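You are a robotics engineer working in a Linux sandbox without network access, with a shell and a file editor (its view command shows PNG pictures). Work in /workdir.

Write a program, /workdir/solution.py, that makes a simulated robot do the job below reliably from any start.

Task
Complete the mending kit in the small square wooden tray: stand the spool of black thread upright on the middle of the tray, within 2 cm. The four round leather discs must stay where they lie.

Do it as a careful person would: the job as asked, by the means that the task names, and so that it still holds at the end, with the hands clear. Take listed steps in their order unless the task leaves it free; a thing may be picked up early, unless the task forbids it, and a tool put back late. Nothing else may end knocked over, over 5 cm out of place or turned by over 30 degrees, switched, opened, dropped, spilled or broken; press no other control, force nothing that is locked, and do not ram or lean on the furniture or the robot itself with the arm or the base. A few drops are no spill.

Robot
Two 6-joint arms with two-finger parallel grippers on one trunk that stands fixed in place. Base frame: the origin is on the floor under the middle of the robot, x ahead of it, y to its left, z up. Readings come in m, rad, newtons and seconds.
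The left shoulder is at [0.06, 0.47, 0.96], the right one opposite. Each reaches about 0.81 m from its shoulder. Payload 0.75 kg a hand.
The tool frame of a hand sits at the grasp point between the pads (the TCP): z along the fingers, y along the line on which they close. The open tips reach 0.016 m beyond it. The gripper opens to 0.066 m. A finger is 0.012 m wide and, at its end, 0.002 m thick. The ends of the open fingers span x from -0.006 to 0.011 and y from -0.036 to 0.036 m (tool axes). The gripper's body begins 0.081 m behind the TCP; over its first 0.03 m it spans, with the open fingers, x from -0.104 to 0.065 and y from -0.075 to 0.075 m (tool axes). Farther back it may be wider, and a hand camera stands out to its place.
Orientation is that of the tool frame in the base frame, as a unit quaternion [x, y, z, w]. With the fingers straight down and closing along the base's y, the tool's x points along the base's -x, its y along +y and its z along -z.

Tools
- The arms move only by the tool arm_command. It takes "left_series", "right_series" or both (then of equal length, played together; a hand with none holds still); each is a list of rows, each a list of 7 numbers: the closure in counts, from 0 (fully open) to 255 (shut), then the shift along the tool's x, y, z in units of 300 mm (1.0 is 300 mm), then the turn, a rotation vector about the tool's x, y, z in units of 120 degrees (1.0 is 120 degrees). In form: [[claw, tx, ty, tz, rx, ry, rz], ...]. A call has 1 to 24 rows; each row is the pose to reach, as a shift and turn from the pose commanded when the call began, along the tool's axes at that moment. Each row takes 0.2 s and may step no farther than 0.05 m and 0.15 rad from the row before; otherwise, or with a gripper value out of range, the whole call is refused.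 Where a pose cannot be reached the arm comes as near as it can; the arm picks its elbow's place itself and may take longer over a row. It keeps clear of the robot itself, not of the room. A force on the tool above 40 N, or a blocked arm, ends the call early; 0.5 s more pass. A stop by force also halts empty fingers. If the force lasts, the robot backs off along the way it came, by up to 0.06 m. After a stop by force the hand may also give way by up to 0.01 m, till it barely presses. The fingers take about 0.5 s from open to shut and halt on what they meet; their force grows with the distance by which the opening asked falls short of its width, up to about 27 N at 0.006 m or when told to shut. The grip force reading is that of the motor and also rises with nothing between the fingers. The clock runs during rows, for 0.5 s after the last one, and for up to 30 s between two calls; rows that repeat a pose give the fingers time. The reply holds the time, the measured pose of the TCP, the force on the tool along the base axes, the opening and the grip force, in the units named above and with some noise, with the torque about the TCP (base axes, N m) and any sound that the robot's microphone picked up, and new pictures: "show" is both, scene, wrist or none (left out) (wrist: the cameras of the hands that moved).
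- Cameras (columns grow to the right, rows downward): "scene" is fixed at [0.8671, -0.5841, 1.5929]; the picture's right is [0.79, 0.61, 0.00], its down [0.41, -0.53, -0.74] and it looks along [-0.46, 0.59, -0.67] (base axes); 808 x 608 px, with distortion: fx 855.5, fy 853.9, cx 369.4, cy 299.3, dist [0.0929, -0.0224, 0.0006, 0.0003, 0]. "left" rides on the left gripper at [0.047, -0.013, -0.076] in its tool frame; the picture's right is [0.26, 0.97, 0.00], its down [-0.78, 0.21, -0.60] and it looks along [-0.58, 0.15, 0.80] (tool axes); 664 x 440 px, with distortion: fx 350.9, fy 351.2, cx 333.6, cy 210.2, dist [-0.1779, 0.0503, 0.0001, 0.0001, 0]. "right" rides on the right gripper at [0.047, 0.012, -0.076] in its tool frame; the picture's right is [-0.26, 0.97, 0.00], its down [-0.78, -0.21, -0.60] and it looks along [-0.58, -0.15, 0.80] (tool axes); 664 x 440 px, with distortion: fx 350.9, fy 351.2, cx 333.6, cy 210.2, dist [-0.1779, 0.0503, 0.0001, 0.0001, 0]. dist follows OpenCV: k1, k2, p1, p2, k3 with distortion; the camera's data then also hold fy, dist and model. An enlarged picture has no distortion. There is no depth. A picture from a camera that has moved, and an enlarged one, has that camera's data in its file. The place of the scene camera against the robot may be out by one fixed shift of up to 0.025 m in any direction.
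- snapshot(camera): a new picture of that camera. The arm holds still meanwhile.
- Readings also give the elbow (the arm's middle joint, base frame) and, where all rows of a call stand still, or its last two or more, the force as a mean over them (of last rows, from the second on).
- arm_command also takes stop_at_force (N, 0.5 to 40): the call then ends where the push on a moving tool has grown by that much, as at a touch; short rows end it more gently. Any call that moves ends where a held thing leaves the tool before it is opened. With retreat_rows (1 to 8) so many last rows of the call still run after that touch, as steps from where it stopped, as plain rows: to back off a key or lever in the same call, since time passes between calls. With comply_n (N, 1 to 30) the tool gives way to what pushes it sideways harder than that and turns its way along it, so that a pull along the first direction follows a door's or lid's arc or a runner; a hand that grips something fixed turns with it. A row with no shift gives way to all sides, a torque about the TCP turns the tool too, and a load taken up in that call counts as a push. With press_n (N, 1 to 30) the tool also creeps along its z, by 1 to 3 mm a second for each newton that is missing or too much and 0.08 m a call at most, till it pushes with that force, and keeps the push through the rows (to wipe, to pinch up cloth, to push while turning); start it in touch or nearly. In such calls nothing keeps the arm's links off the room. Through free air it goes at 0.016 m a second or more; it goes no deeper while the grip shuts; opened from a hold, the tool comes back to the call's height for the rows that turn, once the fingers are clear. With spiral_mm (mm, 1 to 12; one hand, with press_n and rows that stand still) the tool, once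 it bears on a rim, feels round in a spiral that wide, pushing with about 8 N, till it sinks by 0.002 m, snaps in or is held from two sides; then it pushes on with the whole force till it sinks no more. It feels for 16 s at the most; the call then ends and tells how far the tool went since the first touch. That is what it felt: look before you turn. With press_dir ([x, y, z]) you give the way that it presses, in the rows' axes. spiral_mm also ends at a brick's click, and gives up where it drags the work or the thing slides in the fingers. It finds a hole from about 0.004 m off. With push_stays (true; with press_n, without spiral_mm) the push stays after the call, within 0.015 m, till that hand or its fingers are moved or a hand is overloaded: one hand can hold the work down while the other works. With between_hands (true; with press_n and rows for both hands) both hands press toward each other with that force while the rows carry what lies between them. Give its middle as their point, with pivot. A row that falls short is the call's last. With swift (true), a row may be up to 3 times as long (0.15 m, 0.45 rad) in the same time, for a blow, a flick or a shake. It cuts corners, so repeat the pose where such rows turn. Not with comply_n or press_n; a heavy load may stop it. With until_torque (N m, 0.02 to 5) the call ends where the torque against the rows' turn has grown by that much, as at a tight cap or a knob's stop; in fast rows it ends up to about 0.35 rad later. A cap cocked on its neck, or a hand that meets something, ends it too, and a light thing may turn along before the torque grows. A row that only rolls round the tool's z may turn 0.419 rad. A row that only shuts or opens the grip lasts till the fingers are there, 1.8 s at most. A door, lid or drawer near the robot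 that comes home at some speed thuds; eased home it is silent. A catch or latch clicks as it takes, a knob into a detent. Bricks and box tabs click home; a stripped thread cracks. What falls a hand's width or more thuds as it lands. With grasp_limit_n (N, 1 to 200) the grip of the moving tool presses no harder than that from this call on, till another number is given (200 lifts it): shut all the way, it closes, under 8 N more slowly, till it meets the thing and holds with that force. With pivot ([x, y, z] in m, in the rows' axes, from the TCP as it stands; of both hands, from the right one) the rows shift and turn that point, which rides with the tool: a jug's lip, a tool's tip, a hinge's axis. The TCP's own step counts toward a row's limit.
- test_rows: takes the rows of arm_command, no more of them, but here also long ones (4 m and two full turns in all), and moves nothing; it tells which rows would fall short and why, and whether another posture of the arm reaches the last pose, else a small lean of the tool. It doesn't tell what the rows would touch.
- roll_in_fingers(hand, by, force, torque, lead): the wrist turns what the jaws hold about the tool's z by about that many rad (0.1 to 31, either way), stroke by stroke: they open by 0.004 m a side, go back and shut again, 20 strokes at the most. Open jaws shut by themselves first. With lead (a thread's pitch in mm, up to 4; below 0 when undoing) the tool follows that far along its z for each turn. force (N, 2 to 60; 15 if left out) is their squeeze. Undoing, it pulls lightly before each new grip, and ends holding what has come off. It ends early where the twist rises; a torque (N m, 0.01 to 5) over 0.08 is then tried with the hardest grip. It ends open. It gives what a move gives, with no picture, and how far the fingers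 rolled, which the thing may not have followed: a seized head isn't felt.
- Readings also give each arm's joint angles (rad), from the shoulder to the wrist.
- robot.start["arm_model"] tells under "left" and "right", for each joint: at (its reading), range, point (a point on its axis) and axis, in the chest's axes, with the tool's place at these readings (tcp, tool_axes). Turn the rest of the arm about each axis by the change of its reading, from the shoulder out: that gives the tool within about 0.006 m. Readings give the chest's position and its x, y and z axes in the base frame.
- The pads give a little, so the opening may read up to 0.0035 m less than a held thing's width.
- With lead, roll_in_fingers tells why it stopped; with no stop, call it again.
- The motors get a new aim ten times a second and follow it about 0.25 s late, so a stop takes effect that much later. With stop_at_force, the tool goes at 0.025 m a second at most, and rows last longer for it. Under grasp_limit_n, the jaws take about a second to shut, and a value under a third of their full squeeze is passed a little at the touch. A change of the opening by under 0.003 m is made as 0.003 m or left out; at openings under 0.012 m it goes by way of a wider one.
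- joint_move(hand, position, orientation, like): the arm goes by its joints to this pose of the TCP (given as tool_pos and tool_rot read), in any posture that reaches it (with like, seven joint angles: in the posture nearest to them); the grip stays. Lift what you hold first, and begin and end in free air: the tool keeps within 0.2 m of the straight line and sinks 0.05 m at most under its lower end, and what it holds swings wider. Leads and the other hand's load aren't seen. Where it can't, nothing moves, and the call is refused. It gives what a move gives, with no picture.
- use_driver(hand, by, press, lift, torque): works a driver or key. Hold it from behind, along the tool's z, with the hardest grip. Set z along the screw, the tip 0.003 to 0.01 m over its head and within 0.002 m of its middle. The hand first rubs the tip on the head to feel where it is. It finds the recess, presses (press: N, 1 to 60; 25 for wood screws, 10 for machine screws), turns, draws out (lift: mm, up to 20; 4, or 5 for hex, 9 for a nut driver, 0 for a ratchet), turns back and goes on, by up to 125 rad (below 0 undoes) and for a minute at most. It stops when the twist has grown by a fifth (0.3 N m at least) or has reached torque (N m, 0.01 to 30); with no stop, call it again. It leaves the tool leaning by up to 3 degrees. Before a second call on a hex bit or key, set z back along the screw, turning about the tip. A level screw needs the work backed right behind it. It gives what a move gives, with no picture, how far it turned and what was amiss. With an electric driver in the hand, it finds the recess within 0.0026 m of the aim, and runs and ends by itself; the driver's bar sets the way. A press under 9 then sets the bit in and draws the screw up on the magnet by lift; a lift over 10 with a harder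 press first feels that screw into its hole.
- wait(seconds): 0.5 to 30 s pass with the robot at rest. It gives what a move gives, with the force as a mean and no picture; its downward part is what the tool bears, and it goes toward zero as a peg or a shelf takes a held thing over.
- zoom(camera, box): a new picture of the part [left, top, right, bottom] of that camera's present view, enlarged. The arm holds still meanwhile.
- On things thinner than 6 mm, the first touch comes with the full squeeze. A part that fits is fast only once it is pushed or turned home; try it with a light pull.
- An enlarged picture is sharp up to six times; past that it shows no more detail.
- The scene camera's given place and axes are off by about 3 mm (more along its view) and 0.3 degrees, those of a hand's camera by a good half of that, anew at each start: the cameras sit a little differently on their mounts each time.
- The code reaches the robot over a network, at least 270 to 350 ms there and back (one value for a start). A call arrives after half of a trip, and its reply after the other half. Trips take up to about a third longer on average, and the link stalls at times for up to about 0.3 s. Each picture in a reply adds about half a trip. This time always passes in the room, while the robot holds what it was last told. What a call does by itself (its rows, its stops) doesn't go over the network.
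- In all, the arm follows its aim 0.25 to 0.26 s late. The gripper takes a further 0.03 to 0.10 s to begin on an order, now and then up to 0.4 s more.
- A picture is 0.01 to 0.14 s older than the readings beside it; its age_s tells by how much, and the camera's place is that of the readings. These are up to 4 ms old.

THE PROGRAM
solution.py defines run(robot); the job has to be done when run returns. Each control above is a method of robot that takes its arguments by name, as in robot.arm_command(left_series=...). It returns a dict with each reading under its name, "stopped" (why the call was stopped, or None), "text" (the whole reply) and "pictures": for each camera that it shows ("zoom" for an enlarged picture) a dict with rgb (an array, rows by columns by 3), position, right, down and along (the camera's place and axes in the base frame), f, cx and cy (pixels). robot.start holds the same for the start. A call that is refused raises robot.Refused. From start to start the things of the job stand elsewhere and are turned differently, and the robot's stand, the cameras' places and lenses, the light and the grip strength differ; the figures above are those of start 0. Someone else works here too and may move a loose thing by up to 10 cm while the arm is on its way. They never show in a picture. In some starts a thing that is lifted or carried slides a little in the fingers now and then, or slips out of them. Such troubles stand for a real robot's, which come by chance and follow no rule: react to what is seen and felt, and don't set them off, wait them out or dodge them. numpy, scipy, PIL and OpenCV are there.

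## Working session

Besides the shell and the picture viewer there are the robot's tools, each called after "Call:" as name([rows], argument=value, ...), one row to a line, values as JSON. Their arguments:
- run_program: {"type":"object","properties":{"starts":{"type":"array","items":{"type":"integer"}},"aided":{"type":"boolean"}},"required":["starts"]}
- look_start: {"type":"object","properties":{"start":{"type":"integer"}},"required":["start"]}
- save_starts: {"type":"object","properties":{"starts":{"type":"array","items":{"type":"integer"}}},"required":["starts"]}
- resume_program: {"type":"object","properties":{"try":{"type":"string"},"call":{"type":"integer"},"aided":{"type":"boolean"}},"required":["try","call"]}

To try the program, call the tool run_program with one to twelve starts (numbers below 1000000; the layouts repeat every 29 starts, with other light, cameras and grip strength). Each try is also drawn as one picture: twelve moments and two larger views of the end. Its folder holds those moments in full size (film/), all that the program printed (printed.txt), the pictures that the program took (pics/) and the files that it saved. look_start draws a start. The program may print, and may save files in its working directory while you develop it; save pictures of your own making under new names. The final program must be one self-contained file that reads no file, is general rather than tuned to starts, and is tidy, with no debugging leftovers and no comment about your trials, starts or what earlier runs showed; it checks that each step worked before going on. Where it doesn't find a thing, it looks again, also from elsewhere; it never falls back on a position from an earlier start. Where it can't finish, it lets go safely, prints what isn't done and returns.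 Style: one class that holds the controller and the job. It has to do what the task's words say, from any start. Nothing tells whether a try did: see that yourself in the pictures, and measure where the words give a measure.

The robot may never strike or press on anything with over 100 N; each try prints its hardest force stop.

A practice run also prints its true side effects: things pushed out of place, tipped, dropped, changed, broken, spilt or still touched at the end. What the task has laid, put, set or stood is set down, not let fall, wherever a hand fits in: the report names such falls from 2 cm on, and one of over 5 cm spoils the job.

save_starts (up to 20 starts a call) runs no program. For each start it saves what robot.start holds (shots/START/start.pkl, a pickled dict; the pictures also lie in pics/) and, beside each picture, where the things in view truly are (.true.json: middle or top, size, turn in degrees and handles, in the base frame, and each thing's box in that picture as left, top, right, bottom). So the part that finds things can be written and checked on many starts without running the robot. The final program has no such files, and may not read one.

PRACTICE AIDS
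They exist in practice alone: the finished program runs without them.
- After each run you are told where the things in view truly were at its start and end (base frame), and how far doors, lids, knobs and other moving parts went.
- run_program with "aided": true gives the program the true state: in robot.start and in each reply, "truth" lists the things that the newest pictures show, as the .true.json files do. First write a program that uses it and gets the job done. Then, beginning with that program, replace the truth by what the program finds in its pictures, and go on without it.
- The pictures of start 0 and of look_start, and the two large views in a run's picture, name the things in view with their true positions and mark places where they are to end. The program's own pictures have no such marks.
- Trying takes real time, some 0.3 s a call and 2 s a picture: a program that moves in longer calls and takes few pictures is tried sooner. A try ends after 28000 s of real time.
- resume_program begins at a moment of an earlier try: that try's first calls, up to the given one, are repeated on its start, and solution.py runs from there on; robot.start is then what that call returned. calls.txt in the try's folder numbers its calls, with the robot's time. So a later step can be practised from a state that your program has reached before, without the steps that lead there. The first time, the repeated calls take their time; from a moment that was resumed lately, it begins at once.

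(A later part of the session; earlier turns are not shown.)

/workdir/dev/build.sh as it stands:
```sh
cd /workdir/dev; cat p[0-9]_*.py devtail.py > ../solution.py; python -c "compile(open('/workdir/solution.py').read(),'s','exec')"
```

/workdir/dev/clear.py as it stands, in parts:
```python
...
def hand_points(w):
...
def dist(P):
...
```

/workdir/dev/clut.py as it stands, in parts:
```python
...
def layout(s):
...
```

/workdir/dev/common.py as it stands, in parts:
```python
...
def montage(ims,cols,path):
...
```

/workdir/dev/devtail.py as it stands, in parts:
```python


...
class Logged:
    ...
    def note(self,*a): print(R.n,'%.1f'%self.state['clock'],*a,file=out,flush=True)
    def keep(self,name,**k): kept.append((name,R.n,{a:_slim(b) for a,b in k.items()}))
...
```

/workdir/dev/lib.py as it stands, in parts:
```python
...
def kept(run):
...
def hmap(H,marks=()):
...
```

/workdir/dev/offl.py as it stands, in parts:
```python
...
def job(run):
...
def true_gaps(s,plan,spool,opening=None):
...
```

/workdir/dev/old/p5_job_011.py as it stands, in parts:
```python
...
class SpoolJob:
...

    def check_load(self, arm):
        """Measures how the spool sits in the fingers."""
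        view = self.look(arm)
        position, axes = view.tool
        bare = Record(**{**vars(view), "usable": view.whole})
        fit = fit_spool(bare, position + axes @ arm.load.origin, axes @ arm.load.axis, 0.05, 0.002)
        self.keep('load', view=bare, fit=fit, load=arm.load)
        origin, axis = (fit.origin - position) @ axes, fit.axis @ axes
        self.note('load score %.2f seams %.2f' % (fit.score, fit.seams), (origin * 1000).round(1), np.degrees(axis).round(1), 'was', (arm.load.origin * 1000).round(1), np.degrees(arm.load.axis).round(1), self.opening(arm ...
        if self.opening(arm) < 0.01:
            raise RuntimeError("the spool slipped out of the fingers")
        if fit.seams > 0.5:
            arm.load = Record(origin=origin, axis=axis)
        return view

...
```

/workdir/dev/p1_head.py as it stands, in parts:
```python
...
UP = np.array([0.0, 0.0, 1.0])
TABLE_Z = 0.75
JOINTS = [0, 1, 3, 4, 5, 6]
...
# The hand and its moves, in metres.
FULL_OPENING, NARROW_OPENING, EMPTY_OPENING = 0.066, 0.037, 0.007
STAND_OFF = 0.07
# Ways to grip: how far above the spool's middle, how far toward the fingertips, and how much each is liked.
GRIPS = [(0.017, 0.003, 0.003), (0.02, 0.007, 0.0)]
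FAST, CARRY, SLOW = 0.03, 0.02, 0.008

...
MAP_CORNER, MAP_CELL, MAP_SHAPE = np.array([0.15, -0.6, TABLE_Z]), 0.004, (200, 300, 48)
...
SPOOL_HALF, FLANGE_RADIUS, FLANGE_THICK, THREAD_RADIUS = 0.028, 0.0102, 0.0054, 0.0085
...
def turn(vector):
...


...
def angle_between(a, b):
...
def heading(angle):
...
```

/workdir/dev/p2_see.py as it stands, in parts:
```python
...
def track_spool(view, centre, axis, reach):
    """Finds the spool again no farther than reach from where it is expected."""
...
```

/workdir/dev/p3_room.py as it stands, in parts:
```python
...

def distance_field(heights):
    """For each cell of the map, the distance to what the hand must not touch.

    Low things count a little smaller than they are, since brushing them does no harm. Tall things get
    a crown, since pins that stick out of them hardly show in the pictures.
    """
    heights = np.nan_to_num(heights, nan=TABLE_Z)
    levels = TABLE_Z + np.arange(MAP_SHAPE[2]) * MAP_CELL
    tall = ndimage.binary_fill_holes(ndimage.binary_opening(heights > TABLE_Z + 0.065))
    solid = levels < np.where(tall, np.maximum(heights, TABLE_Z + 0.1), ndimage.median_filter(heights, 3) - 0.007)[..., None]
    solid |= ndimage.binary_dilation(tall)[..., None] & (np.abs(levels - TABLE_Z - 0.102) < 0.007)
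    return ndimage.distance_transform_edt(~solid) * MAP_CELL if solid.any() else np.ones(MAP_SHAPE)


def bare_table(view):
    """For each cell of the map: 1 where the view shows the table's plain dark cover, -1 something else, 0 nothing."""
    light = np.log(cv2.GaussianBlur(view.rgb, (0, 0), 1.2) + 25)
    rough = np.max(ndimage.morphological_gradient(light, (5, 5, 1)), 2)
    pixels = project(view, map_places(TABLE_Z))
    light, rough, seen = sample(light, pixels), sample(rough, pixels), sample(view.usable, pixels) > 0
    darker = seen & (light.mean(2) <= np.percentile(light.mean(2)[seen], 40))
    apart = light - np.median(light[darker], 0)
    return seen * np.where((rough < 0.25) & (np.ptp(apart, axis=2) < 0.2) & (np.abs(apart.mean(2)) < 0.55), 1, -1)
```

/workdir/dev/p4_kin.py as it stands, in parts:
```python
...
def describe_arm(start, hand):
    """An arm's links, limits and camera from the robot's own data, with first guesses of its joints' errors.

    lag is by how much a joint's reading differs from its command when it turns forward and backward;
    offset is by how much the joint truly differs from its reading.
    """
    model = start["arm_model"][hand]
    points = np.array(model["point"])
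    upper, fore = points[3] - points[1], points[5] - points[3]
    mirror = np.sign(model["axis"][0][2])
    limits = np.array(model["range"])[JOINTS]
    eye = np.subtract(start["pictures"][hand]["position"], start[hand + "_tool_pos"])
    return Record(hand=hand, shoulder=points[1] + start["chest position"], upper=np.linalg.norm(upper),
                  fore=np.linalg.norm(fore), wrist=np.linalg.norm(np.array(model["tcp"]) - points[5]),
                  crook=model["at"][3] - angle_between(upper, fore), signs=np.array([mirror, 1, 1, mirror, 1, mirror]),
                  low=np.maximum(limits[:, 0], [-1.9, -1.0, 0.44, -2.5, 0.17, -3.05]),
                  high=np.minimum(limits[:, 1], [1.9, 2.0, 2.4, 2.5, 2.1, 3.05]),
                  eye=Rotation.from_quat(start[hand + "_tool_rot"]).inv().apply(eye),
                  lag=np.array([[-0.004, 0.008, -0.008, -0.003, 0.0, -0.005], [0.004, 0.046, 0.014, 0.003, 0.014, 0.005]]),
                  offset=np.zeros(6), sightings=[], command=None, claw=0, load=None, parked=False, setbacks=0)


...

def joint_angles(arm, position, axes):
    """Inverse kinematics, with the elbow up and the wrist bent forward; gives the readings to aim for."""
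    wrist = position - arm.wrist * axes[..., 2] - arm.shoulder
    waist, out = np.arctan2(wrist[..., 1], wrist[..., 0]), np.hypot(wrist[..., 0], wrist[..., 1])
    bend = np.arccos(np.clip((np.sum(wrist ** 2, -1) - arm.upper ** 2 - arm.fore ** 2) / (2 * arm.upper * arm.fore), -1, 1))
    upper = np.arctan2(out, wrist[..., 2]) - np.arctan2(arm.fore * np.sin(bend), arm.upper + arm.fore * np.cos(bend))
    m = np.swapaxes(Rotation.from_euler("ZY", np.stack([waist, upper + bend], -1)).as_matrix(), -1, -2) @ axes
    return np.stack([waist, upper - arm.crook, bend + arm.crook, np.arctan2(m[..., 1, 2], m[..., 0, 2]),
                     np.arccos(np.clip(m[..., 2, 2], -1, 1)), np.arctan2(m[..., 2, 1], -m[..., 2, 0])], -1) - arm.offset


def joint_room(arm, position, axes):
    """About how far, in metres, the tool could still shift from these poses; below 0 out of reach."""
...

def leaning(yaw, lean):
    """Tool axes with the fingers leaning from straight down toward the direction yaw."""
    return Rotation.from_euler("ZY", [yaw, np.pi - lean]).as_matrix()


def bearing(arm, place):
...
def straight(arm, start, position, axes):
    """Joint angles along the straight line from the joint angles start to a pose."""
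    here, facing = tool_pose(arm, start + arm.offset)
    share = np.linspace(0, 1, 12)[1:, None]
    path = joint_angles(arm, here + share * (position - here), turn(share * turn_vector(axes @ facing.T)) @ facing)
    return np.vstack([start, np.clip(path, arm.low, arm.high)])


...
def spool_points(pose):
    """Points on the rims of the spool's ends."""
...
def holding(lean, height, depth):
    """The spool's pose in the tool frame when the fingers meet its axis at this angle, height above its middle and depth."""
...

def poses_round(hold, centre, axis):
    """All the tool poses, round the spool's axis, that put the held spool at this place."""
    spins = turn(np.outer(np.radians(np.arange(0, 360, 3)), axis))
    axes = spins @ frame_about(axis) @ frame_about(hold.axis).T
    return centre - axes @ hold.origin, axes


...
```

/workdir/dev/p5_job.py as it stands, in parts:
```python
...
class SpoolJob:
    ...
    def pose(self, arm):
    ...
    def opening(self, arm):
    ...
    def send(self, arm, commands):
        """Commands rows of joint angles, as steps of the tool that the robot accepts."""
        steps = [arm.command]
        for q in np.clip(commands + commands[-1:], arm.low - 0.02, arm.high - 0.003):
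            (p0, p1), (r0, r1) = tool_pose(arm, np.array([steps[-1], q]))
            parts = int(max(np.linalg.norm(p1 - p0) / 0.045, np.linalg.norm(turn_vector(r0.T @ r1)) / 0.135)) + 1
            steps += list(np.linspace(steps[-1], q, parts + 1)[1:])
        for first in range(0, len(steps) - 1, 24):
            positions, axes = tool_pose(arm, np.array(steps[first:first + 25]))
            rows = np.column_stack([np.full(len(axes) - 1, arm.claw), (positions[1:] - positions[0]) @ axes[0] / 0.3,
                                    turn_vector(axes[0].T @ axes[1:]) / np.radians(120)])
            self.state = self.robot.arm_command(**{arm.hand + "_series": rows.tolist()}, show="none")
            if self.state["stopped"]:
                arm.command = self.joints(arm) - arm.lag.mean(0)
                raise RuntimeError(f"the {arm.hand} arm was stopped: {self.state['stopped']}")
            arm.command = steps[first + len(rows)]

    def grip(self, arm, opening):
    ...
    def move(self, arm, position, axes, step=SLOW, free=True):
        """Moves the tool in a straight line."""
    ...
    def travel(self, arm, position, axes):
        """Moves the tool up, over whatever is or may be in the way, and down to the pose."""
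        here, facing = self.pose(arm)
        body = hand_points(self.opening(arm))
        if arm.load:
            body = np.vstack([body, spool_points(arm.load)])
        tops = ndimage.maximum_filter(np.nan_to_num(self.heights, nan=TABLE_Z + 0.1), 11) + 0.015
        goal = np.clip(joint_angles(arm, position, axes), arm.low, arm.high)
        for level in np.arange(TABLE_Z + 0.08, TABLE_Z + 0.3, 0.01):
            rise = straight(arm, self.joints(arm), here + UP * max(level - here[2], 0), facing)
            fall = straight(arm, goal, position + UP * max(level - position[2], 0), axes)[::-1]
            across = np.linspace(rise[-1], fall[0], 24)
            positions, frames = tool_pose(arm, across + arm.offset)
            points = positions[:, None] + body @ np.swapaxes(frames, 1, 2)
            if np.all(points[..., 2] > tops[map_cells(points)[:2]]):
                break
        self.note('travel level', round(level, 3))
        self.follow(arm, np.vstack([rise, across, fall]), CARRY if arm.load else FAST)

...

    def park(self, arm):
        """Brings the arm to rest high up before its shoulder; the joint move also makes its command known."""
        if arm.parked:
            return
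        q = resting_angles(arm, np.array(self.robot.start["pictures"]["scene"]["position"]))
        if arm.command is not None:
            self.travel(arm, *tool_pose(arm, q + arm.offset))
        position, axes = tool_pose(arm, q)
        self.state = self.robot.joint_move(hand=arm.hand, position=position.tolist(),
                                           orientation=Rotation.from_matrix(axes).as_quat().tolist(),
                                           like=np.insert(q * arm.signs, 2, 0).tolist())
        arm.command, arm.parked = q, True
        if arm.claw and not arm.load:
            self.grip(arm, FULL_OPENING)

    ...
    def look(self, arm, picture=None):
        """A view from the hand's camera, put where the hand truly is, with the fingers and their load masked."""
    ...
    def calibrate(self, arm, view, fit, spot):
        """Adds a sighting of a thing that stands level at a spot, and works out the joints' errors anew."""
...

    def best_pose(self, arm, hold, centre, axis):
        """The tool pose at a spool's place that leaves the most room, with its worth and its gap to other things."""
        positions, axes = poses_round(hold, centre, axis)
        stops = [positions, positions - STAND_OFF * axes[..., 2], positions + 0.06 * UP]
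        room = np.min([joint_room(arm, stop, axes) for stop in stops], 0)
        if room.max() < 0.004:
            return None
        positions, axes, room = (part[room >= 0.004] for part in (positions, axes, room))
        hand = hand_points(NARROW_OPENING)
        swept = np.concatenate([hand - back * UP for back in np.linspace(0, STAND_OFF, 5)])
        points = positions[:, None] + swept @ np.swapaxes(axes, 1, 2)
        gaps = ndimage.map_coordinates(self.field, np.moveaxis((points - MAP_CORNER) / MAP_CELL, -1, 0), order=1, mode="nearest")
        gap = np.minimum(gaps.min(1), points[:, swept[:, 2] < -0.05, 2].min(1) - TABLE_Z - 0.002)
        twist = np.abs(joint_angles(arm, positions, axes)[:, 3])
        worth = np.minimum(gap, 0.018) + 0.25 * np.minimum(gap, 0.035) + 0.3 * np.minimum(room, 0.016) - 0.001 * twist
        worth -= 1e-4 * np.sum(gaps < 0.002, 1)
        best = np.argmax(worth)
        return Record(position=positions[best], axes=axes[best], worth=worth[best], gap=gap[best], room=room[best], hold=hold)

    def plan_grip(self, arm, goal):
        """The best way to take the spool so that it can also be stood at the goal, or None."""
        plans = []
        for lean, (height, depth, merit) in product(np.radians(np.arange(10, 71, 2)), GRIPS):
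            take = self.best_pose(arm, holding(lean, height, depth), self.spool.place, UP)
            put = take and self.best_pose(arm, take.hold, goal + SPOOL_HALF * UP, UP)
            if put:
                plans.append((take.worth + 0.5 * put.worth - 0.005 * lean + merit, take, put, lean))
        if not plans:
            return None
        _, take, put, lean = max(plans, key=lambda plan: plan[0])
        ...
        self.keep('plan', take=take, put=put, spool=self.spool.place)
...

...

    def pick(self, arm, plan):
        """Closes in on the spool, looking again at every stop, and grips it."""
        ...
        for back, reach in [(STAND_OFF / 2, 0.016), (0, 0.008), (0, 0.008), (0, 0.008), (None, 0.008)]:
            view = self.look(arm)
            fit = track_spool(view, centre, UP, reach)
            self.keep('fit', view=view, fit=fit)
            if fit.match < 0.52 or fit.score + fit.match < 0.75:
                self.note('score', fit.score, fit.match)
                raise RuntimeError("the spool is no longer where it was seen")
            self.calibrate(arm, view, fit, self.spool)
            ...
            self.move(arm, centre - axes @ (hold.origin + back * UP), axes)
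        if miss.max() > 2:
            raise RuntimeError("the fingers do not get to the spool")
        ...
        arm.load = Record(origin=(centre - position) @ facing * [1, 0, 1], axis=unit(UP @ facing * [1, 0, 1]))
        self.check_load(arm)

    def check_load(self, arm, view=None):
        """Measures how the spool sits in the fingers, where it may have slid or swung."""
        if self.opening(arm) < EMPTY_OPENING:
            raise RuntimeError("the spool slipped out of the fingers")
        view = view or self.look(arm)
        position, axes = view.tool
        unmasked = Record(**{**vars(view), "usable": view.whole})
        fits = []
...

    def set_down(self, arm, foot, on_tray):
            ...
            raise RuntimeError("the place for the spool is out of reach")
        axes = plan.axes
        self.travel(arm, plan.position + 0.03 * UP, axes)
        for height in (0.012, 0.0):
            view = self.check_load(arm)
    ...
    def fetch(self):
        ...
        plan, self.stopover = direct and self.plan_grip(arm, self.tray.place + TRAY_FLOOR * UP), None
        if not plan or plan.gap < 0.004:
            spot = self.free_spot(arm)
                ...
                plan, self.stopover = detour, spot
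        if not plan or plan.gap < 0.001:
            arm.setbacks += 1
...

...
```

```bash
cd /workdir/dev && python - <<'E'
s=open('p4_kin.py').read()
s=s.replace('''    """Inverse kinematics, with the elbow up and the wrist bent forward; gives the readings to aim for."""''','''    """Inverse kinematics, with the elbow up and the wrist bent forward; gives the readings to aim for.

    Out of reach, the elbow's angle passes its limit; cut back to it, the arm falls short toward its shoulder.
    """''')
s=s.replace('''    bend = np.arccos(np.clip((np.sum(wrist ** 2, -1) - arm.upper ** 2 - arm.fore ** 2) / (2 * arm.upper * arm.fore), -1, 1))
''','''    wanted = np.arccos(np.clip((np.sum(wrist ** 2, -1) - arm.upper ** 2 - arm.fore ** 2) / (2 * arm.upper * arm.fore), -1, 1))
    bend = np.maximum(wanted, arm.low[2] + arm.offset[2] - arm.crook)
''')
s=s.replace("upper - arm.crook, bend + arm.crook, np.arctan2","upper - arm.crook, wanted + arm.crook, np.arctan2")
s=s.replace('''def poses_round(''','''def lean_of(hold):
    """The angle between the fingers and the axis of the spool that they hold."""
    return np.arctan2(-hold.axis[0], -hold.axis[2])


def pitched(axes, angle):
    """Tool axes turned about the line on which the fingers close, so that the hand's camera looks farther down."""
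    return axes @ turn([0, max(angle, 0), 0])


def poses_round(''')
open('p4_kin.py','w').write(s)
s=open('p1_head.py').read()
s=s.replace('''STAND_OFF = 0.07
''','''STAND_OFF = 0.07
# Up to these leans of the hand, its camera still sees the spool's foot, and the tray under the spool.
SPOOL_SEEN, TRAY_SEEN = np.radians(47), np.radians(38)
''')
open('p1_head.py','w').write(s)
s=open('p5_job.py').read()
s=s.replace('''        worth = np.minimum(gap, 0.018) + 0.25 * np.minimum(gap, 0.035) + 0.3 * np.minimum(room, 0.016) - 0.001 * twist
''','''        worth = np.interp(gap, [-0.1, 0, 0.008, 0.018, 0.035], [-0.3, 0, 0.02, 0.032, 0.036])
        worth += 0.3 * np.minimum(room, 0.016) - 0.001 * twist
''')
a=s.index('    def pick(self'); b=s.index("        if miss.max() > 2:")
s=s[:a]+'''    def sight_spool(self, arm, centre, reach):
        """Where the spool stands, seen from close by."""
        view = self.look(arm)
        fit = track_spool(view, centre, UP, reach)
        self.keep('fit', view=view, fit=fit)
        self.note('sight %.2f %.2f' % (fit.score, fit.match), ((fit.origin - centre) @ view.tool[1] * 1000).round(1))
        if fit.match < 0.52 or fit.score + fit.match < 0.75:
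            raise RuntimeError("the spool is no longer where it was seen")
        self.calibrate(arm, view, fit, self.spool)
        return fit.origin

    def pick(self, arm, plan):
        """Closes in on the spool, looking again at every stop from which it shows whole, and grips it."""
        axes, hold = plan.axes, plan.hold
        in_sight = lean_of(hold) < SPOOL_SEEN
        first = axes if in_sight else pitched(axes, lean_of(hold) - TRAY_SEEN)
        self.travel(arm, self.spool.place + hold.height * UP - first @ (hold.pinch + STAND_OFF * UP), first)
        self.grip(arm, NARROW_OPENING)
        centre = self.sight_spool(arm, self.spool.place, 0.016)
        for back in [STAND_OFF / 2] * in_sight + [STAND_OFF, 0.01] * (not in_sight) + [0, 0, 0]:
            self.move(arm, centre - axes @ (hold.origin + back * UP), axes)
            centre = self.sight_spool(arm, centre, 0.008) if in_sight else centre
            position, facing = self.pose(arm)
            miss = np.abs((centre + hold.height * UP - position) @ facing - hold.pinch) / [0.003, 0.003, 0.005]
            self.note('miss', (((centre + hold.height * UP - position) @ facing - hold.pinch) * 1000).round(1))
            if miss.max() < 1:
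                break
'''+s[b:]
s=s.replace('''    def check_load(self, arm, view=None):''','''    def check_load(self, arm):''')
s=s.replace('''        view = view or self.look(arm)
        position, axes = view.tool
''','''        view = self.look(arm)
        if lean_of(arm.load) > SPOOL_SEEN + 0.05:
            self.keep('load', view=view, fit=None, load=arm.load)
            return view
        position, axes = view.tool
''')
s=s.replace('''        axes = plan.axes
        self.travel(arm, plan.position + 0.03 * UP, axes)
''','''        axes = plan.axes
        self.travel(arm, plan.position + 0.03 * UP, pitched(axes, lean_of(arm.load) - TRAY_SEEN) if on_tray else axes)
''')
open('p5_job.py','w').write(s)
E
cat > t_p.py <<'E'
from lib import *
a=leaning(0,np.radians(56)); print(a[:,2], pitched(a,np.radians(18))[:,2], np.degrees(lean_of(holding(.9,.017,0))))
E
python t_p.py; cat > offl2.py <<'E'
from offl import *
for run in sys.argv[1:]:
    J,L=job(run); K=kept(run); s=int(run.split('start')[1])%29; last=None
    for k,x in enumerate(K):
        if x[0]=='plan' and K[k-1][0]=='survey':
            d=K[k-1][2]; hand='left' if 'left_series' in [x for x in L[:K[k][1]+1] if x[0]=='arm_command'][-1][1] else 'right'; arm=J.arms[hand=='right']
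            line=[l for l in open(f'../runs/{run}/notes.txt') if 'calibrate' in l and int(l.split()[0])<=K[k][1]][-1]; arm.offset=np.radians(np.array(line.split('offset')[1].strip(' []\n').split(),float))
            J.heights=d['heights']; J.field=distance_field(J.heights); J.spool=d['spot']; put=K[k][2]['put']
            plan=J.plan_grip(arm,put.position+put.axes@put.hold.origin-SPOOL_HALF*UP)
            print(run,J.last,'true',true_gaps(s,plan,J.spool.place))
E
python offl2.py 012_start5 012_start12 012_start14 012_start25 012_start11
```

```text
[ 0.829   0.     -0.5592] [ 0.6157  0.     -0.788 ] 51.56620156177409
012_start5 plan right lean 56.0 0.017 | gap 0.008 room 0.007 yaw -34 | gap 0.043 room 0.017 yaw -33 true [16, 17, 0]
012_start12 plan right lean 52.0 0.017 | gap 0.000 room 0.013 yaw -15 | gap 0.050 room 0.017 yaw -59 true [2, 4, 4]
012_start12 plan right lean 52.0 0.017 | gap 0.000 room 0.012 yaw -15 | gap 0.045 room 0.016 yaw -59 true [2, 4, 4]
012_start12 plan right lean 52.0 0.017 | gap 0.000 room 0.013 yaw -15 | gap 0.050 room 0.017 yaw -59 true [2, 4, 4]
012_start12 plan right lean 58.0 0.02 | gap 0.002 room 0.006 yaw -30 | gap 0.045 room 0.017 yaw -59 true [9, 9, 1]
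012_start12 plan right lean 64.0 0.02 | gap 0.002 room 0.006 yaw -30 | gap 0.034 room 0.018 yaw -56 true [11, 11, -10]
012_start12 plan left lean 16.0 0.017 | gap 0.091 room 0.029 yaw -3 | gap 0.080 room 0.016 yaw -4 true [15, 25, 28]
012_start14 plan right lean 46.0 0.02 | gap 0.008 room 0.017 yaw -26 | gap 0.067 room 0.019 yaw -76 true [15, 24, 14]
012_start25 plan right lean 38.0 0.02 | gap 0.018 room 0.015 yaw 46 | gap 0.059 room 0.017 yaw 9 true [30, 49, 12]
012_start11 plan right lean 38.0 0.017 | gap 0.016 room 0.015 yaw -28 | gap 0.070 room 0.017 yaw -2 true [24, 31, 22]
```

```bash
cd /workdir/dev && cat > t_land.py <<'E'
from offl import *
run=sys.argv[1]
J,L=job(run); K=kept(run); s=int(run.split('start')[1])%29
k=[k for k,x in enumerate(K) if x[0]=='plan'][0]; d=K[k-1][2]; arm=J.arms[1]
line=[l for l in open(f'../runs/{run}/notes.txt') if 'calibrate' in l and int(l.split()[0])<=K[k][1]][-1]; arm.offset=np.radians(np.array(line.split('offset')[1].strip(' []\n').split(),float))
J.heights=d['heights']; J.field=distance_field(J.heights); J.spool=d['spot']; put=K[k][2]['put']; goal=put.position+put.axes@put.hold.origin
print(arm.low,arm.high,arm.crook,arm.upper,arm.fore,arm.wrist,np.array(L[0][2]['arm_model']['right']['range'])[JOINTS].T)
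for lean in range(40,70,4):
  for h,dp,_ in GRIPS:
    t=J.best_pose(arm,holding(np.radians(lean),h,dp),J.spool.place,UP); p=J.best_pose(arm,holding(np.radians(lean),h,dp),goal,UP)
    if t: print(lean,h,'gap %.3f room %.3f yaw %.0f'%(t.gap,t.room,np.degrees(np.arctan2(t.axes[1,2],t.axes[0,2])-bearing(arm,t.position))),true_gaps(s,t,J.spool.place),joint_angles(arm,t.position,t.axes).round(2),'put',p and '%.3f %.3f'%(p.gap,p.room))
im=hmap(J.heights,[J.spool.place]); i,j=(J.spool.place[:2]-MAP_CORNER[:2])/MAP_CELL*2; i,j=int(400-i),int(600-j); montage([cv2.resize(im[max(i-60,0):i+120,j-100:j+100],None,fx=2.5,fy=2.5,interpolation=0)],1,'m.png')
E
python t_land.py 012_start12
```

```text
[-1.9  -1.    0.44 -2.5   0.17 -3.05] [1.9    1.2217 2.4    2.5    2.1    3.05  ] 0.19613963148509628 0.3058592650223302 0.29995698024883505 0.19981701629240686 [[-3.0543 -1.8151  0.0349 -3.0543 -1.8326 -3.0543]
 [ 3.0543  1.2217  3.1067  3.0543  2.1991  3.0543]]
40 0.02 gap 0.000 room 0.005 yaw -3 [0, 1, 13] [ 0.48  1.19  0.58 -0.03  0.76  0.09] put 0.078 0.016
44 0.017 gap 0.000 room 0.006 yaw -12 [0, 4, 8] [ 0.52  1.18  0.65 -0.29  0.66  0.45] put 0.065 0.018
44 0.02 gap 0.000 room 0.011 yaw -9 [0, 3, 12] [ 0.51  1.14  0.71 -0.23  0.63  0.36] put 0.071 0.020
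48 0.017 gap 0.000 room 0.011 yaw -12 [0, 2, 7] [ 0.53  1.13  0.77 -0.42  0.53  0.58] put 0.058 0.018
48 0.02 gap 0.000 room 0.015 yaw -12 [0, 4, 10] [ 0.53  1.11  0.81 -0.43  0.53  0.59] put 0.063 0.020
52 0.017 gap 0.000 room 0.013 yaw -15 [2, 4, 4] [ 0.54  1.12  0.84 -0.69  0.47  0.89] put 0.050 0.017
52 0.02 gap 0.000 room 0.017 yaw -15 [3, 6, 8] [ 0.55  1.09  0.87 -0.71  0.47  0.91] put 0.056 0.019
56 0.017 gap 0.000 room 0.015 yaw -15 [1, 0, -1] [ 0.55  1.1   0.91 -0.99  0.4   1.18] put 0.043 0.020
56 0.02 gap 0.000 room 0.017 yaw -18 [3, 4, 5] [ 0.56  1.09  0.92 -1.02  0.46  1.25] put 0.048 0.018
60 0.017 gap 0.000 room 0.014 yaw -18 [2, 1, -8] [ 0.57  1.11  0.94 -1.31  0.44  1.54] put 0.036 0.018
60 0.02 gap 0.000 room 0.015 yaw -21 [4, 2, -3] [ 0.59  1.11  0.94 -1.29  0.5   1.55] put 0.041 0.020
64 0.017 gap 0.000 room 0.015 yaw -15 [0, 1, -15] [ 0.56  1.1   1.01 -1.72  0.39  1.92] put 0.029 0.020
64 0.02 gap 0.002 room 0.005 yaw -30 [11, 11, -10] [ 0.63  1.18  0.83 -1.35  0.69  1.68] put 0.034 0.018
68 0.017 gap 0.000 room 0.013 yaw -18 [1, 6, -20] [ 0.58  1.12  1.01 -1.88  0.49  2.1 ] put 0.022 0.017
68 0.02 gap 0.000 room 0.016 yaw -18 [2, 4, -17] [ 0.58  1.1   1.05 -1.9   0.49  2.12] put 0.026 0.019
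```

View /workdir/dev/m.png

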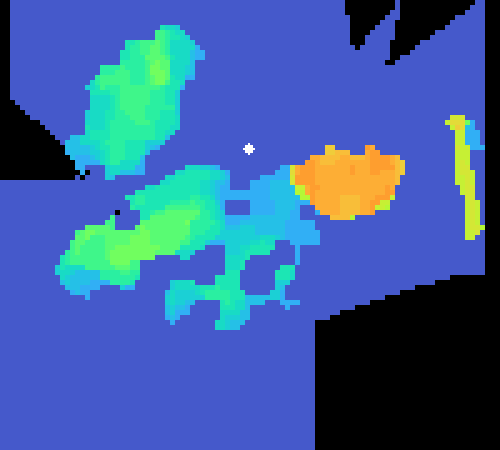

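```bash
cd /workdir/dev && cat clear.py | head -40; cat > t_land2.py <<'E'
from offl import *
run=sys.argv[1]
J,L=job(run); K=kept(run); s=int(run.split('start')[1])%29
k=[k for k,x in enumerate(K) if x[0]=='plan'][0]; d=K[k-1][2]; arm=J.arms[1]
line=[l for l in open(f'../runs/{run}/notes.txt') if 'calibrate' in l and int(l.split()[0])<=K[k][1]][-1]; arm.offset=np.radians(np.array(line.split('offset')[1].strip(' []\n').split(),float))
F=distance_field(d['heights']); spool=d['spot'].place
R,t,sp,tr,_=layout(s); hand=hand_points(NARROW_OPENING)
def tg(P):
    P=P-spool+np.r_[sp,.778]; P[:,:2]=(P[:,:2]-t)@R; return [round(v.min()*1000) for v in dist(P)]
def mg(P): return ndimage.map_coordinates(F,((P-MAP_CORNER)/MAP_CELL).T,order=1).min()*1000
for lean in range(44,64,4):
  for h,dp in [(.017,.003),(.02,.007),(.022,.01)]:
    pos,ax=poses_round(holding(np.radians(lean),h,dp),spool,UP); room=joint_room(arm,pos,ax); yaw=np.degrees(np.arctan2(ax[:,1,2],ax[:,0,2])-bearing(arm,spool))
    o=[]
    for r in(.004,.001):
        ok=np.flatnonzero((room>r)&(np.abs(yaw)<60))
        if len(ok):
            i=ok[np.argmin(yaw[ok])]; P=pos[i]+hand@ax[i].T
            back=np.concatenate([P-b*ax[i][:,2] for b in np.linspace(0,.07,15)])
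            o.append('yaw %.0f final %s back %s (map %.0f) up %s'%(yaw[i],tg(P),tg(back),mg(back),tg(np.concatenate([P+b*UP for b in np.linspace(0,.07,15)]))))
    print(lean,h,*o,sep=' | ')
E
python t_land2.py 012_start12
```

```text
from clut import *


if __name__=="__main__":
    from kin import *
    from explib import ori,SH
def hand_points(w):
    P=[]
    for sg in(-1,1):
        for z in np.linspace(.016,-.08,17):
            lo=np.interp(-z,[-.016,.058,.08],[-.001,-.023,-.025]); hi=np.interp(-z,[-.016,.04,.055,.08],[.011,.022,.033,.03]); t=np.interp(-z,[-.016,.045],[.003,.022])
            for x in np.linspace(lo,hi,4):
                for u in(0,t): P.append([x,sg*(w/2+u),z])
    for x in np.linspace(-.035,.034,5):
        for y in np.linspace(-.075,.075,16):
            for z in(-.081,-.105): P.append([x,y,z])
    for x in(.037,.05,.065):
        for y in(-.025,-.012,0,.012,.025):
            for z in(-.072,-.082,-.095): P.append([x if x<.06 or z==-.082 else .058,y,z])
    return np.array(P)
def seg(P,a,b):
    a=np.array(a);b=np.array(b); t=np.clip((P-a)@(b-a)/((b-a)@(b-a)),0,1); return np.linalg.norm(P-a-t[:,None]*(b-a),axis=1)
def dist(P):
    r=np.hypot(P[:,0]-.65,P[:,1]+.15)
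    g=np.hypot(np.maximum(r-.031,0),np.maximum(P[:,2]-.84,0))
    pins=np.min([seg(P,[.638,-.15,.828],[.61,-.15,.856]),seg(P,[.642,-.158,.83],[.63,-.172,.86]),seg(P,[.65,-.16,.83],[.651,-.171,.863])],0)
    sk=np.min([seg(P,[.47,-.064,.775],[.548,-.087,.775])-.026,seg(P,[.538,-.008,.772],[.602,.013,.772])-.024,seg(P,[.51,-.15,.77],[.565,-.155,.77])-.022],0)
    return g,pins,sk
if __name__=='__main__':
  for s in range(29):
    R,t,sp,tr,_=layout(s)
    h=min(SH,key=lambda h:np.linalg.norm(sp-SH[h][:2])); d=sp-SH[h][:2]; az=np.arctan2(d[1],d[0])
    res=[]
    for dy in range(-60,61,10):
        for lean in range(10,61,2):
            O=ori(az+np.radians(dy),np.radians(lean)); p=np.r_[sp,.796]-O@[.004,0,.003]
            if np.linalg.norm(p-.2*O[:,2]-SH[h])>.598: continue
            P=hand_points(.044)@O.T+p; P[:,:2]=(P[:,:2]-t)@R
            g,pi,sk=[v.min()*1000 for v in dist(P)]
            res.append((min(g,pi,sk*1.5),dy,lean,round(g),round(pi),round(sk))); break
44 | 0.017 | yaw -12 final [0, 4, 8] back [0, 4, 8] (map 0) up [0, 2, 8] | yaw -18 final [4, 6, 8] back [4, 6, 8] (map 0) up [4, 1, 8]
44 | 0.02 | yaw -18 final [5, 8, 11] back [5, 8, 11] (map 0) up [5, 2, 11] | yaw -21 final [8, 6, 12] back [8, 6, 12] (map 0) up [8, 4, 12]
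44 | 0.022 | yaw -21 final [8, 10, 14] back [8, 10, 14] (map 0) up [8, 5, 14] | yaw -24 final [9, 12, 14] back [9, 12, 14] (map 0) up [9, 7, 14]
48 | 0.017 | yaw -21 final [5, 7, 6] back [5, 7, 6] (map 0) up [5, 3, 6] | yaw -24 final [5, 9, 6] back [5, 9, 6] (map 0) up [5, 6, 6]
48 | 0.02 | yaw -24 final [8, 10, 10] back [8, 10, 10] (map 0) up [8, 6, 10] | yaw -27 final [8, 14, 10] back [8, 13, 10] (map 0) up [8, 8, 10]
48 | 0.022 | yaw -27 final [9, 17, 13] back [9, 14, 13] (map 0) up [9, 9, 13] | yaw -27 final [9, 17, 13] back [9, 14, 13] (map 0) up [9, 9, 13]
52 | 0.017 | yaw -24 final [5, 12, 4] back [5, 8, 4] (map 0) up [5, 7, 4] | yaw -27 final [6, 12, 5] back [6, 9, 5] (map 0) up [6, 9, 5]
52 | 0.02 | yaw -27 final [7, 13, 8] back [7, 10, 8] (map 0) up [7, 9, 8] | yaw -30 final [9, 13, 8] back [9, 11, 8] (map 0) up [9, 12, 8]
52 | 0.022 | yaw -30 final [10, 14, 11] back [10, 12, 11] (map 0) up [10, 12, 11] | yaw -30 final [10, 14, 11] back [10, 12, 11] (map 0) up [10, 12, 11]
56 | 0.017 | yaw -27 final [6, 8, 0] back [6, 7, 0] (map 0) up [6, 8, 0] | yaw -27 final [6, 8, 0] back [6, 7, 0] (map 0) up [6, 8, 0]
56 | 0.02 | yaw -30 final [9, 11, 5] back [9, 9, 5] (map 0) up [9, 11, 5] | yaw -30 final [9, 11, 5] back [9, 9, 5] (map 0) up [9, 11, 5]
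56 | 0.022 | yaw -30 final [10, 11, 8] back [10, 10, 8] (map 0) up [10, 11, 8] | yaw -33 final [12, 12, 8] back [12, 12, 8] (map 0) up [12, 12, 8]
60 | 0.017 | yaw -27 final [6, 8, -8] back [6, 7, -8] (map 0) up [6, 8, -8] | yaw -30 final [8, 10, -8] back [8, 10, -8] (map 0) up [8, 9, -8]
60 | 0.02 | yaw -30 final [10, 10, -3] back [10, 9, -3] (map 0) up [10, 10, -3] | yaw -30 final [10, 10, -3] back [10, 9, -3] (map 0) up [10, 10, -3]
60 | 0.022 | yaw -30 final [11, 9, 1] back [11, 9, 1] (map 0) up [11, 9, 1] | yaw -33 final [13, 12, 1] back [13, 12, 1] (map 0) up [13, 12, 1]
```

```bash
cd /workdir/dev && python - <<'E'
s=open('p4_kin.py').read()
a=s.index('def joint_angles'); b=s.index('def leaning')
s=s[:a]+'''def joint_angles(arm, position, axes, limited=True):
    """Inverse kinematics, with the elbow up and the wrist bent forward; gives the readings to aim for.

    Limited, an arm that does not reach the pose falls short of it toward its shoulder.
    """
    wrist = position - arm.wrist * axes[..., 2] - arm.shoulder
    waist, slope = np.arctan2(wrist[..., 1], wrist[..., 0]), angle_between(wrist, UP)
    bend = np.arccos(np.clip((np.sum(wrist ** 2, -1) - arm.upper ** 2 - arm.fore ** 2) / (2 * arm.upper * arm.fore), -1, 1))
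    if limited:
        past_shoulder_stop = slope - (arm.high[1] + arm.offset[1] + arm.crook)
        bend = np.maximum(bend, np.maximum(arm.low[2] + arm.offset[2] - arm.crook, past_shoulder_stop * (1 + arm.upper / arm.fore)))
    upper = slope - np.arctan2(arm.fore * np.sin(bend), arm.upper + arm.fore * np.cos(bend))
    m = np.swapaxes(Rotation.from_euler("ZY", np.stack([waist, upper + bend], -1)).as_matrix(), -1, -2) @ axes
    q = np.stack([waist, upper - arm.crook, bend + arm.crook, np.arctan2(m[..., 1, 2], m[..., 0, 2]),
                  np.arccos(np.clip(m[..., 2, 2], -1, 1)), np.arctan2(m[..., 2, 1], -m[..., 2, 0])], -1) - arm.offset
    return np.clip(q, arm.low, arm.high) if limited else q


def joint_room(arm, position, axes):
    """About how far, in metres, the tool could still shift from these poses; below 0 out of reach."""
    q = joint_angles(arm, position, axes, limited=False)
    return np.min(np.minimum(q - arm.low, arm.high - q) * [0.3, 0.13, 0.06, 0.05, 0.07, 0.05], -1)


'''+s[b:]
s=s.replace("return np.vstack([start, np.clip(path, arm.low, arm.high)])","return np.vstack([start, path])")
s=s.replace("high=np.minimum(limits[:, 1], [1.9,","high=np.minimum(limits[:, 1] - 0.005, [1.9,")
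open('p4_kin.py','w').write(s)

s=open('p3_room.py').read()
s=s.replace('''    """For each cell of the map, the distance to what the hand must not touch.
''','''    """For each cell of the map, the distance to what the hand must not touch; below 0 inside it.
''')
s=s.replace("ndimage.median_filter(heights, 3) - 0.007)","ndimage.median_filter(heights, 3) - 0.004)")
s=s.replace("    return ndimage.distance_transform_edt(~solid) * MAP_CELL if solid.any() else np.ones(MAP_SHAPE)\n",'''    if not solid.any():
        return np.ones(MAP_SHAPE)
    return np.where(solid, 1 - ndimage.distance_transform_edt(solid), ndimage.distance_transform_edt(~solid)) * MAP_CELL
''')
open('p3_room.py','w').write(s)

s=open('p5_job.py').read()
s=s.replace("goal = np.clip(joint_angles(arm, position, axes), arm.low, arm.high)","goal = joint_angles(arm, position, axes)")
s=s.replace("arm.low - 0.02, arm.high - 0.003)","arm.low - 0.02, arm.high)")
s=s.replace('''        if room.max() < 0.004:
            return None
        positions, axes, room = (part[room >= 0.004] for part in (positions, axes, room))
''','''        if room.max() < 0.002:
            return None
        positions, axes, room = (part[room >= 0.002] for part in (positions, axes, room))
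''')
s=s.replace('''        gaps = ndimage.map_coordinates(self.field, np.moveaxis((points - MAP_CORNER) / MAP_CELL, -1, 0), order=1, mode="nearest")
''','''        gaps = self.gaps(points)
''')
s=s.replace('''    def best_pose(self''','''    def gaps(self, points):
        """The distances of points from the things on the table."""
        return ndimage.map_coordinates(self.field, np.moveaxis((points - MAP_CORNER) / MAP_CELL, -1, 0), order=1, mode="nearest")

    def best_pose(self''')
s=s.replace('''        worth += 0.3 * np.minimum(room, 0.016) - 0.001 * twist
        worth -= 1e-4 * np.sum(gaps < 0.002, 1)
''','''        worth += 0.2 * np.minimum(room, 0.016) - 0.001 * twist - 0.5 * np.sum(np.maximum(0.004 - gaps, 0), 1)
''')
s=s.replace("take.worth + 0.5 * put.worth - 0.005 * lean + merit","take.worth + 0.5 * put.worth - 0.005 * lean - 0.012 * (lean > SPOOL_SEEN) + merit")
s=s.replace('''    def park(self, arm):''','''    def lift(self, arm):
        """Raises the hand and its load, drifting away from what stands near."""
        position, axes = self.pose(arm)
        body = position + np.vstack([hand_points(self.opening(arm)), spool_points(arm.load)]) @ axes.T
        ways = 0.06 * UP + np.vstack([np.zeros(3), 0.025 * heading(np.linspace(0, 2 * np.pi, 8, endpoint=False))])
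        ways = ways[joint_room(arm, position + ways, np.array([axes] * len(ways))) > 0]
        way = max([0.06 * UP, *ways], key=lambda way: sum(min(self.gaps(body + part * way).min(), 0.02) for part in (0.25, 0.5, 0.75, 1)))
        self.note('lift', way.round(3))
        self.move(arm, position + way, axes)

    def park(self, arm):''')
s=s.replace('''        self.check_load(arm)

    def check_load''','''        self.check_load(arm)
        self.lift(arm)

    def check_load''')
s=s.replace("if not plan or plan.gap < 0.004:","if not plan or plan.gap < 0.002:")
s=s.replace("if not plan or plan.gap < 0.001:","if not plan or plan.gap < -0.005:")
open('p5_job.py','w').write(s)
E
python offl2.py 012_start5 012_start12 012_start14 012_start25 012_start11 012_start3 011_start9
```

```text
012_start5 plan right lean 56.0 0.017 | gap 0.008 room 0.006 yaw -34 | gap 0.043 room 0.016 yaw -33 true [16, 17, 0]
012_start12 plan right lean 64.0 0.02 | gap 0.002 room 0.005 yaw -30 | gap 0.034 room 0.017 yaw -56 true [11, 11, -10]
012_start12 plan right lean 62.0 0.02 | gap 0.001 room 0.003 yaw -30 | gap 0.037 room 0.018 yaw -56 true [10, 10, -6]
012_start12 plan right lean 64.0 0.02 | gap 0.002 room 0.005 yaw -30 | gap 0.034 room 0.017 yaw -56 true [11, 11, -10]
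012_start12 plan right lean 60.0 0.02 | gap 0.002 room 0.005 yaw -30 | gap 0.041 room 0.020 yaw -56 true [10, 9, -3]
012_start12 plan right lean 64.0 0.02 | gap 0.002 room 0.005 yaw -30 | gap 0.034 room 0.018 yaw -56 true [11, 11, -10]
012_start12 plan left lean 16.0 0.017 | gap 0.091 room 0.029 yaw -3 | gap 0.080 room 0.016 yaw -4 true [15, 25, 28]
012_start14 plan right lean 46.0 0.02 | gap 0.008 room 0.016 yaw -26 | gap 0.067 room 0.019 yaw -76 true [15, 24, 14]
012_start25 plan right lean 38.0 0.02 | gap 0.018 room 0.015 yaw 46 | gap 0.060 room 0.016 yaw 6 true [30, 49, 12]
012_start11 plan right lean 38.0 0.017 | gap 0.016 room 0.014 yaw -28 | gap 0.070 room 0.017 yaw -2 true [24, 31, 22]
012_start3 plan right lean 28.0 0.017 | gap 0.082 room 0.034 yaw -4 | gap 0.086 room 0.016 yaw -3 true [57, 70, 15]
011_start9 plan right lean 30.0 0.017 | gap 0.022 room 0.030 yaw -17 | gap 0.018 room 0.004 yaw -8 true [35, 53, 16]
```

```bash
cd /workdir/dev && cat > t_ov.py <<'E'
from offl import *
ims=[]
for run in sys.argv[1:]:
    J,L=job(run); K=kept(run); s=int(run.split('start')[1])%29
    k=[k for k,x in enumerate(K) if x[0]=='plan'][0]; d=K[k-1][2]; spool=d['spot'].place; R,t,sp,tr,_=layout(s)
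    H=d['heights']; Z=10; i0,j0=((spool[:2]-MAP_CORNER[:2])/MAP_CELL).astype(int); sub=np.nan_to_num(H[i0-36:i0+14,j0-30:j0+30],nan=.75)
    im=cv2.resize(cv2.applyColorMap(((sub-.735)/.15*255).clip(0,255).astype(np.uint8),cv2.COLORMAP_TURBO)[...,::-1],None,fx=Z*.8,fy=Z*.8,interpolation=0); Z*=.8
    def px(p): q=((p[:2]-MAP_CORNER[:2])/MAP_CELL-[i0-36,j0-30]+.5)*Z; return int(q[1]),int(q[0])
    def w(p): return np.array(p[:2])@R.T+t-sp+spool[:2]
    cv2.circle(im,px(w([.65,-.15])),int(.031/MAP_CELL*Z),(255,255,255),1); cv2.circle(im,px(spool),int(.01/MAP_CELL*Z),(255,255,255),1)
    for a,b in [([.638,-.15],[.61,-.15]),([.642,-.158],[.63,-.172]),([.65,-.16],[.651,-.171]),([.47,-.064],[.548,-.087]),([.538,-.008],[.602,.013]),([.51,-.15],[.565,-.155])]: cv2.line(im,px(w(a)),px(w(b)),(0,0,0),2)
    pl=K[k][2]['take']
    for p in pl.position+hand_points(NARROW_OPENING)@pl.axes.T: cv2.circle(im,px(p),2,(255,0,255),-1)
    ims.append(np.ascontiguousarray(im[::-1,::-1]))
montage(ims,3,'m.png')
E
python t_ov.py 012_start12 012_start5 012_start14
```

```text
(no output)
```

View /workdir/dev/m.png

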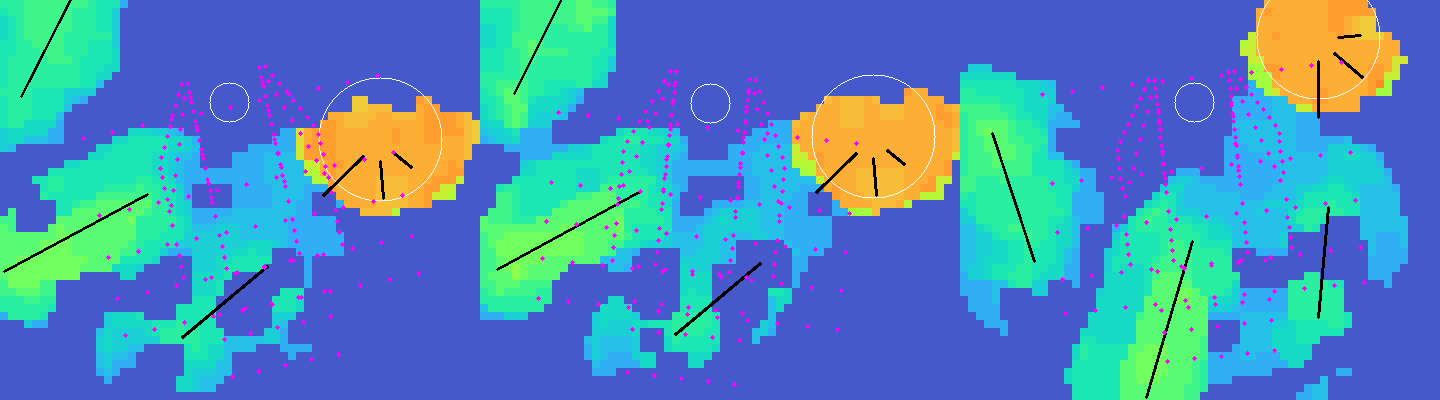

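```bash
cd /workdir/dev && python - <<'E'
s=open('p3_room.py').read()
a=s.index('def distance_field'); b=s.index('def bare_table')
s=s[:a]+'''def distance_field(heights):
    """For each cell of the map, the distance to what the hand must not touch; below 0 inside it.

    The map makes things a little too fat, but leaves holes in glaring ones, and it hardly shows
    pins that stick out of tall things: these get a crown.
    """
    heights = np.nan_to_num(heights, nan=TABLE_Z)
    levels = TABLE_Z + np.arange(MAP_SHAPE[2]) * MAP_CELL
    tall = ndimage.binary_fill_holes(ndimage.binary_opening(heights > TABLE_Z + 0.065))
    low = ndimage.grey_closing(ndimage.median_filter(np.where(tall, TABLE_Z, heights), 3), 7)
    solid = levels < np.where(tall, np.maximum(heights, TABLE_Z + 0.1), low - 0.002)[..., None]
    solid |= ndimage.binary_dilation(tall)[..., None] & (np.abs(levels - TABLE_Z - 0.104) < 0.01)
    if not solid.any():
        return np.ones(MAP_SHAPE)
    return np.where(solid, 2 - ndimage.distance_transform_edt(solid), 1 + ndimage.distance_transform_edt(~solid)) * MAP_CELL


'''+s[b:]
open('p3_room.py','w').write(s)
s=open('p1_head.py').read()
s=s.replace("0.066, 0.037, 0.007","0.066, 0.034, 0.007")
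open('p1_head.py','w').write(s)
E
python offl2.py 012_start5 012_start12 012_start14 012_start25 012_start11 012_start3 011_start9
```

```text
012_start5 plan right lean 46.0 0.02 | gap 0.008 room 0.003 yaw -34 | gap 0.067 room 0.018 yaw -15 true [17, 21, 11]
012_start12 plan right lean 58.0 0.02 | gap 0.006 room 0.004 yaw -30 | gap 0.045 room 0.016 yaw -59 true [10, 11, 1]
012_start12 plan right lean 60.0 0.02 | gap 0.007 room 0.003 yaw -30 | gap 0.041 room 0.019 yaw -56 true [11, 11, -3]
012_start12 plan right lean 58.0 0.02 | gap 0.006 room 0.004 yaw -30 | gap 0.045 room 0.016 yaw -59 true [10, 11, 1]
012_start12 plan right lean 60.0 0.02 | gap 0.008 room 0.005 yaw -30 | gap 0.041 room 0.020 yaw -56 true [11, 11, -3]
012_start12 plan right lean 62.0 0.02 | gap 0.007 room 0.006 yaw -30 | gap 0.037 room 0.019 yaw -56 true [11, 11, -6]
012_start12 plan left lean 16.0 0.017 | gap 0.091 room 0.029 yaw -3 | gap 0.084 room 0.016 yaw -4 true [16, 27, 28]
012_start14 plan right lean 46.0 0.017 | gap 0.011 room 0.016 yaw -23 | gap 0.061 room 0.017 yaw -75 true [14, 24, 9]
012_start25 plan right lean 36.0 0.02 | gap 0.018 room 0.017 yaw 43 | gap 0.064 room 0.020 yaw 3 true [32, 49, 12]
012_start11 plan right lean 36.0 0.017 | gap 0.020 room 0.018 yaw -19 | gap 0.073 room 0.022 yaw -2 true [21, 29, 21]
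012_start3 plan right lean 28.0 0.017 | gap 0.082 room 0.034 yaw -4 | gap 0.086 room 0.016 yaw -3 true [57, 70, 17]
011_start9 plan right lean 30.0 0.017 | gap 0.027 room 0.031 yaw -20 | gap 0.019 room 0.004 yaw -8 true [36, 54, 18]
```

```bash
cd /workdir/dev && python - <<'E'
s=open('p5_job.py').read()
s=s.replace("                plans.append((take.worth + 0.5 * put.worth - 0.005 * lean - 0.012 * (lean > SPOOL_SEEN) + merit, take, put, lean))",
"                cost = 0.005 * lean + (0.01 + 0.06 * (lean - SPOOL_SEEN)) * (lean > SPOOL_SEEN)\n                plans.append((take.worth + 0.5 * put.worth + merit - cost, take, put, lean))")
open('p5_job.py','w').write(s)
E
python offl2.py 012_start12; sh build.sh
```

```text
012_start12 plan right lean 42.0 0.02 | gap 0.001 room 0.003 yaw -15 | gap 0.074 room 0.017 yaw -14 true [3, 9, 13]
012_start12 plan right lean 58.0 0.02 | gap 0.006 room 0.003 yaw -30 | gap 0.045 room 0.020 yaw -56 true [10, 11, 1]
012_start12 plan right lean 42.0 0.02 | gap 0.001 room 0.003 yaw -15 | gap 0.074 room 0.017 yaw -14 true [3, 9, 13]
012_start12 plan right lean 42.0 0.02 | gap 0.001 room 0.004 yaw -15 | gap 0.074 room 0.017 yaw -14 true [3, 9, 13]
012_start12 plan right lean 42.0 0.02 | gap 0.001 room 0.004 yaw -15 | gap 0.066 room 0.017 yaw -14 true [3, 9, 13]
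012_start12 plan left lean 16.0 0.017 | gap 0.091 room 0.029 yaw -3 | gap 0.084 room 0.016 yaw -4 true [16, 27, 28]
```

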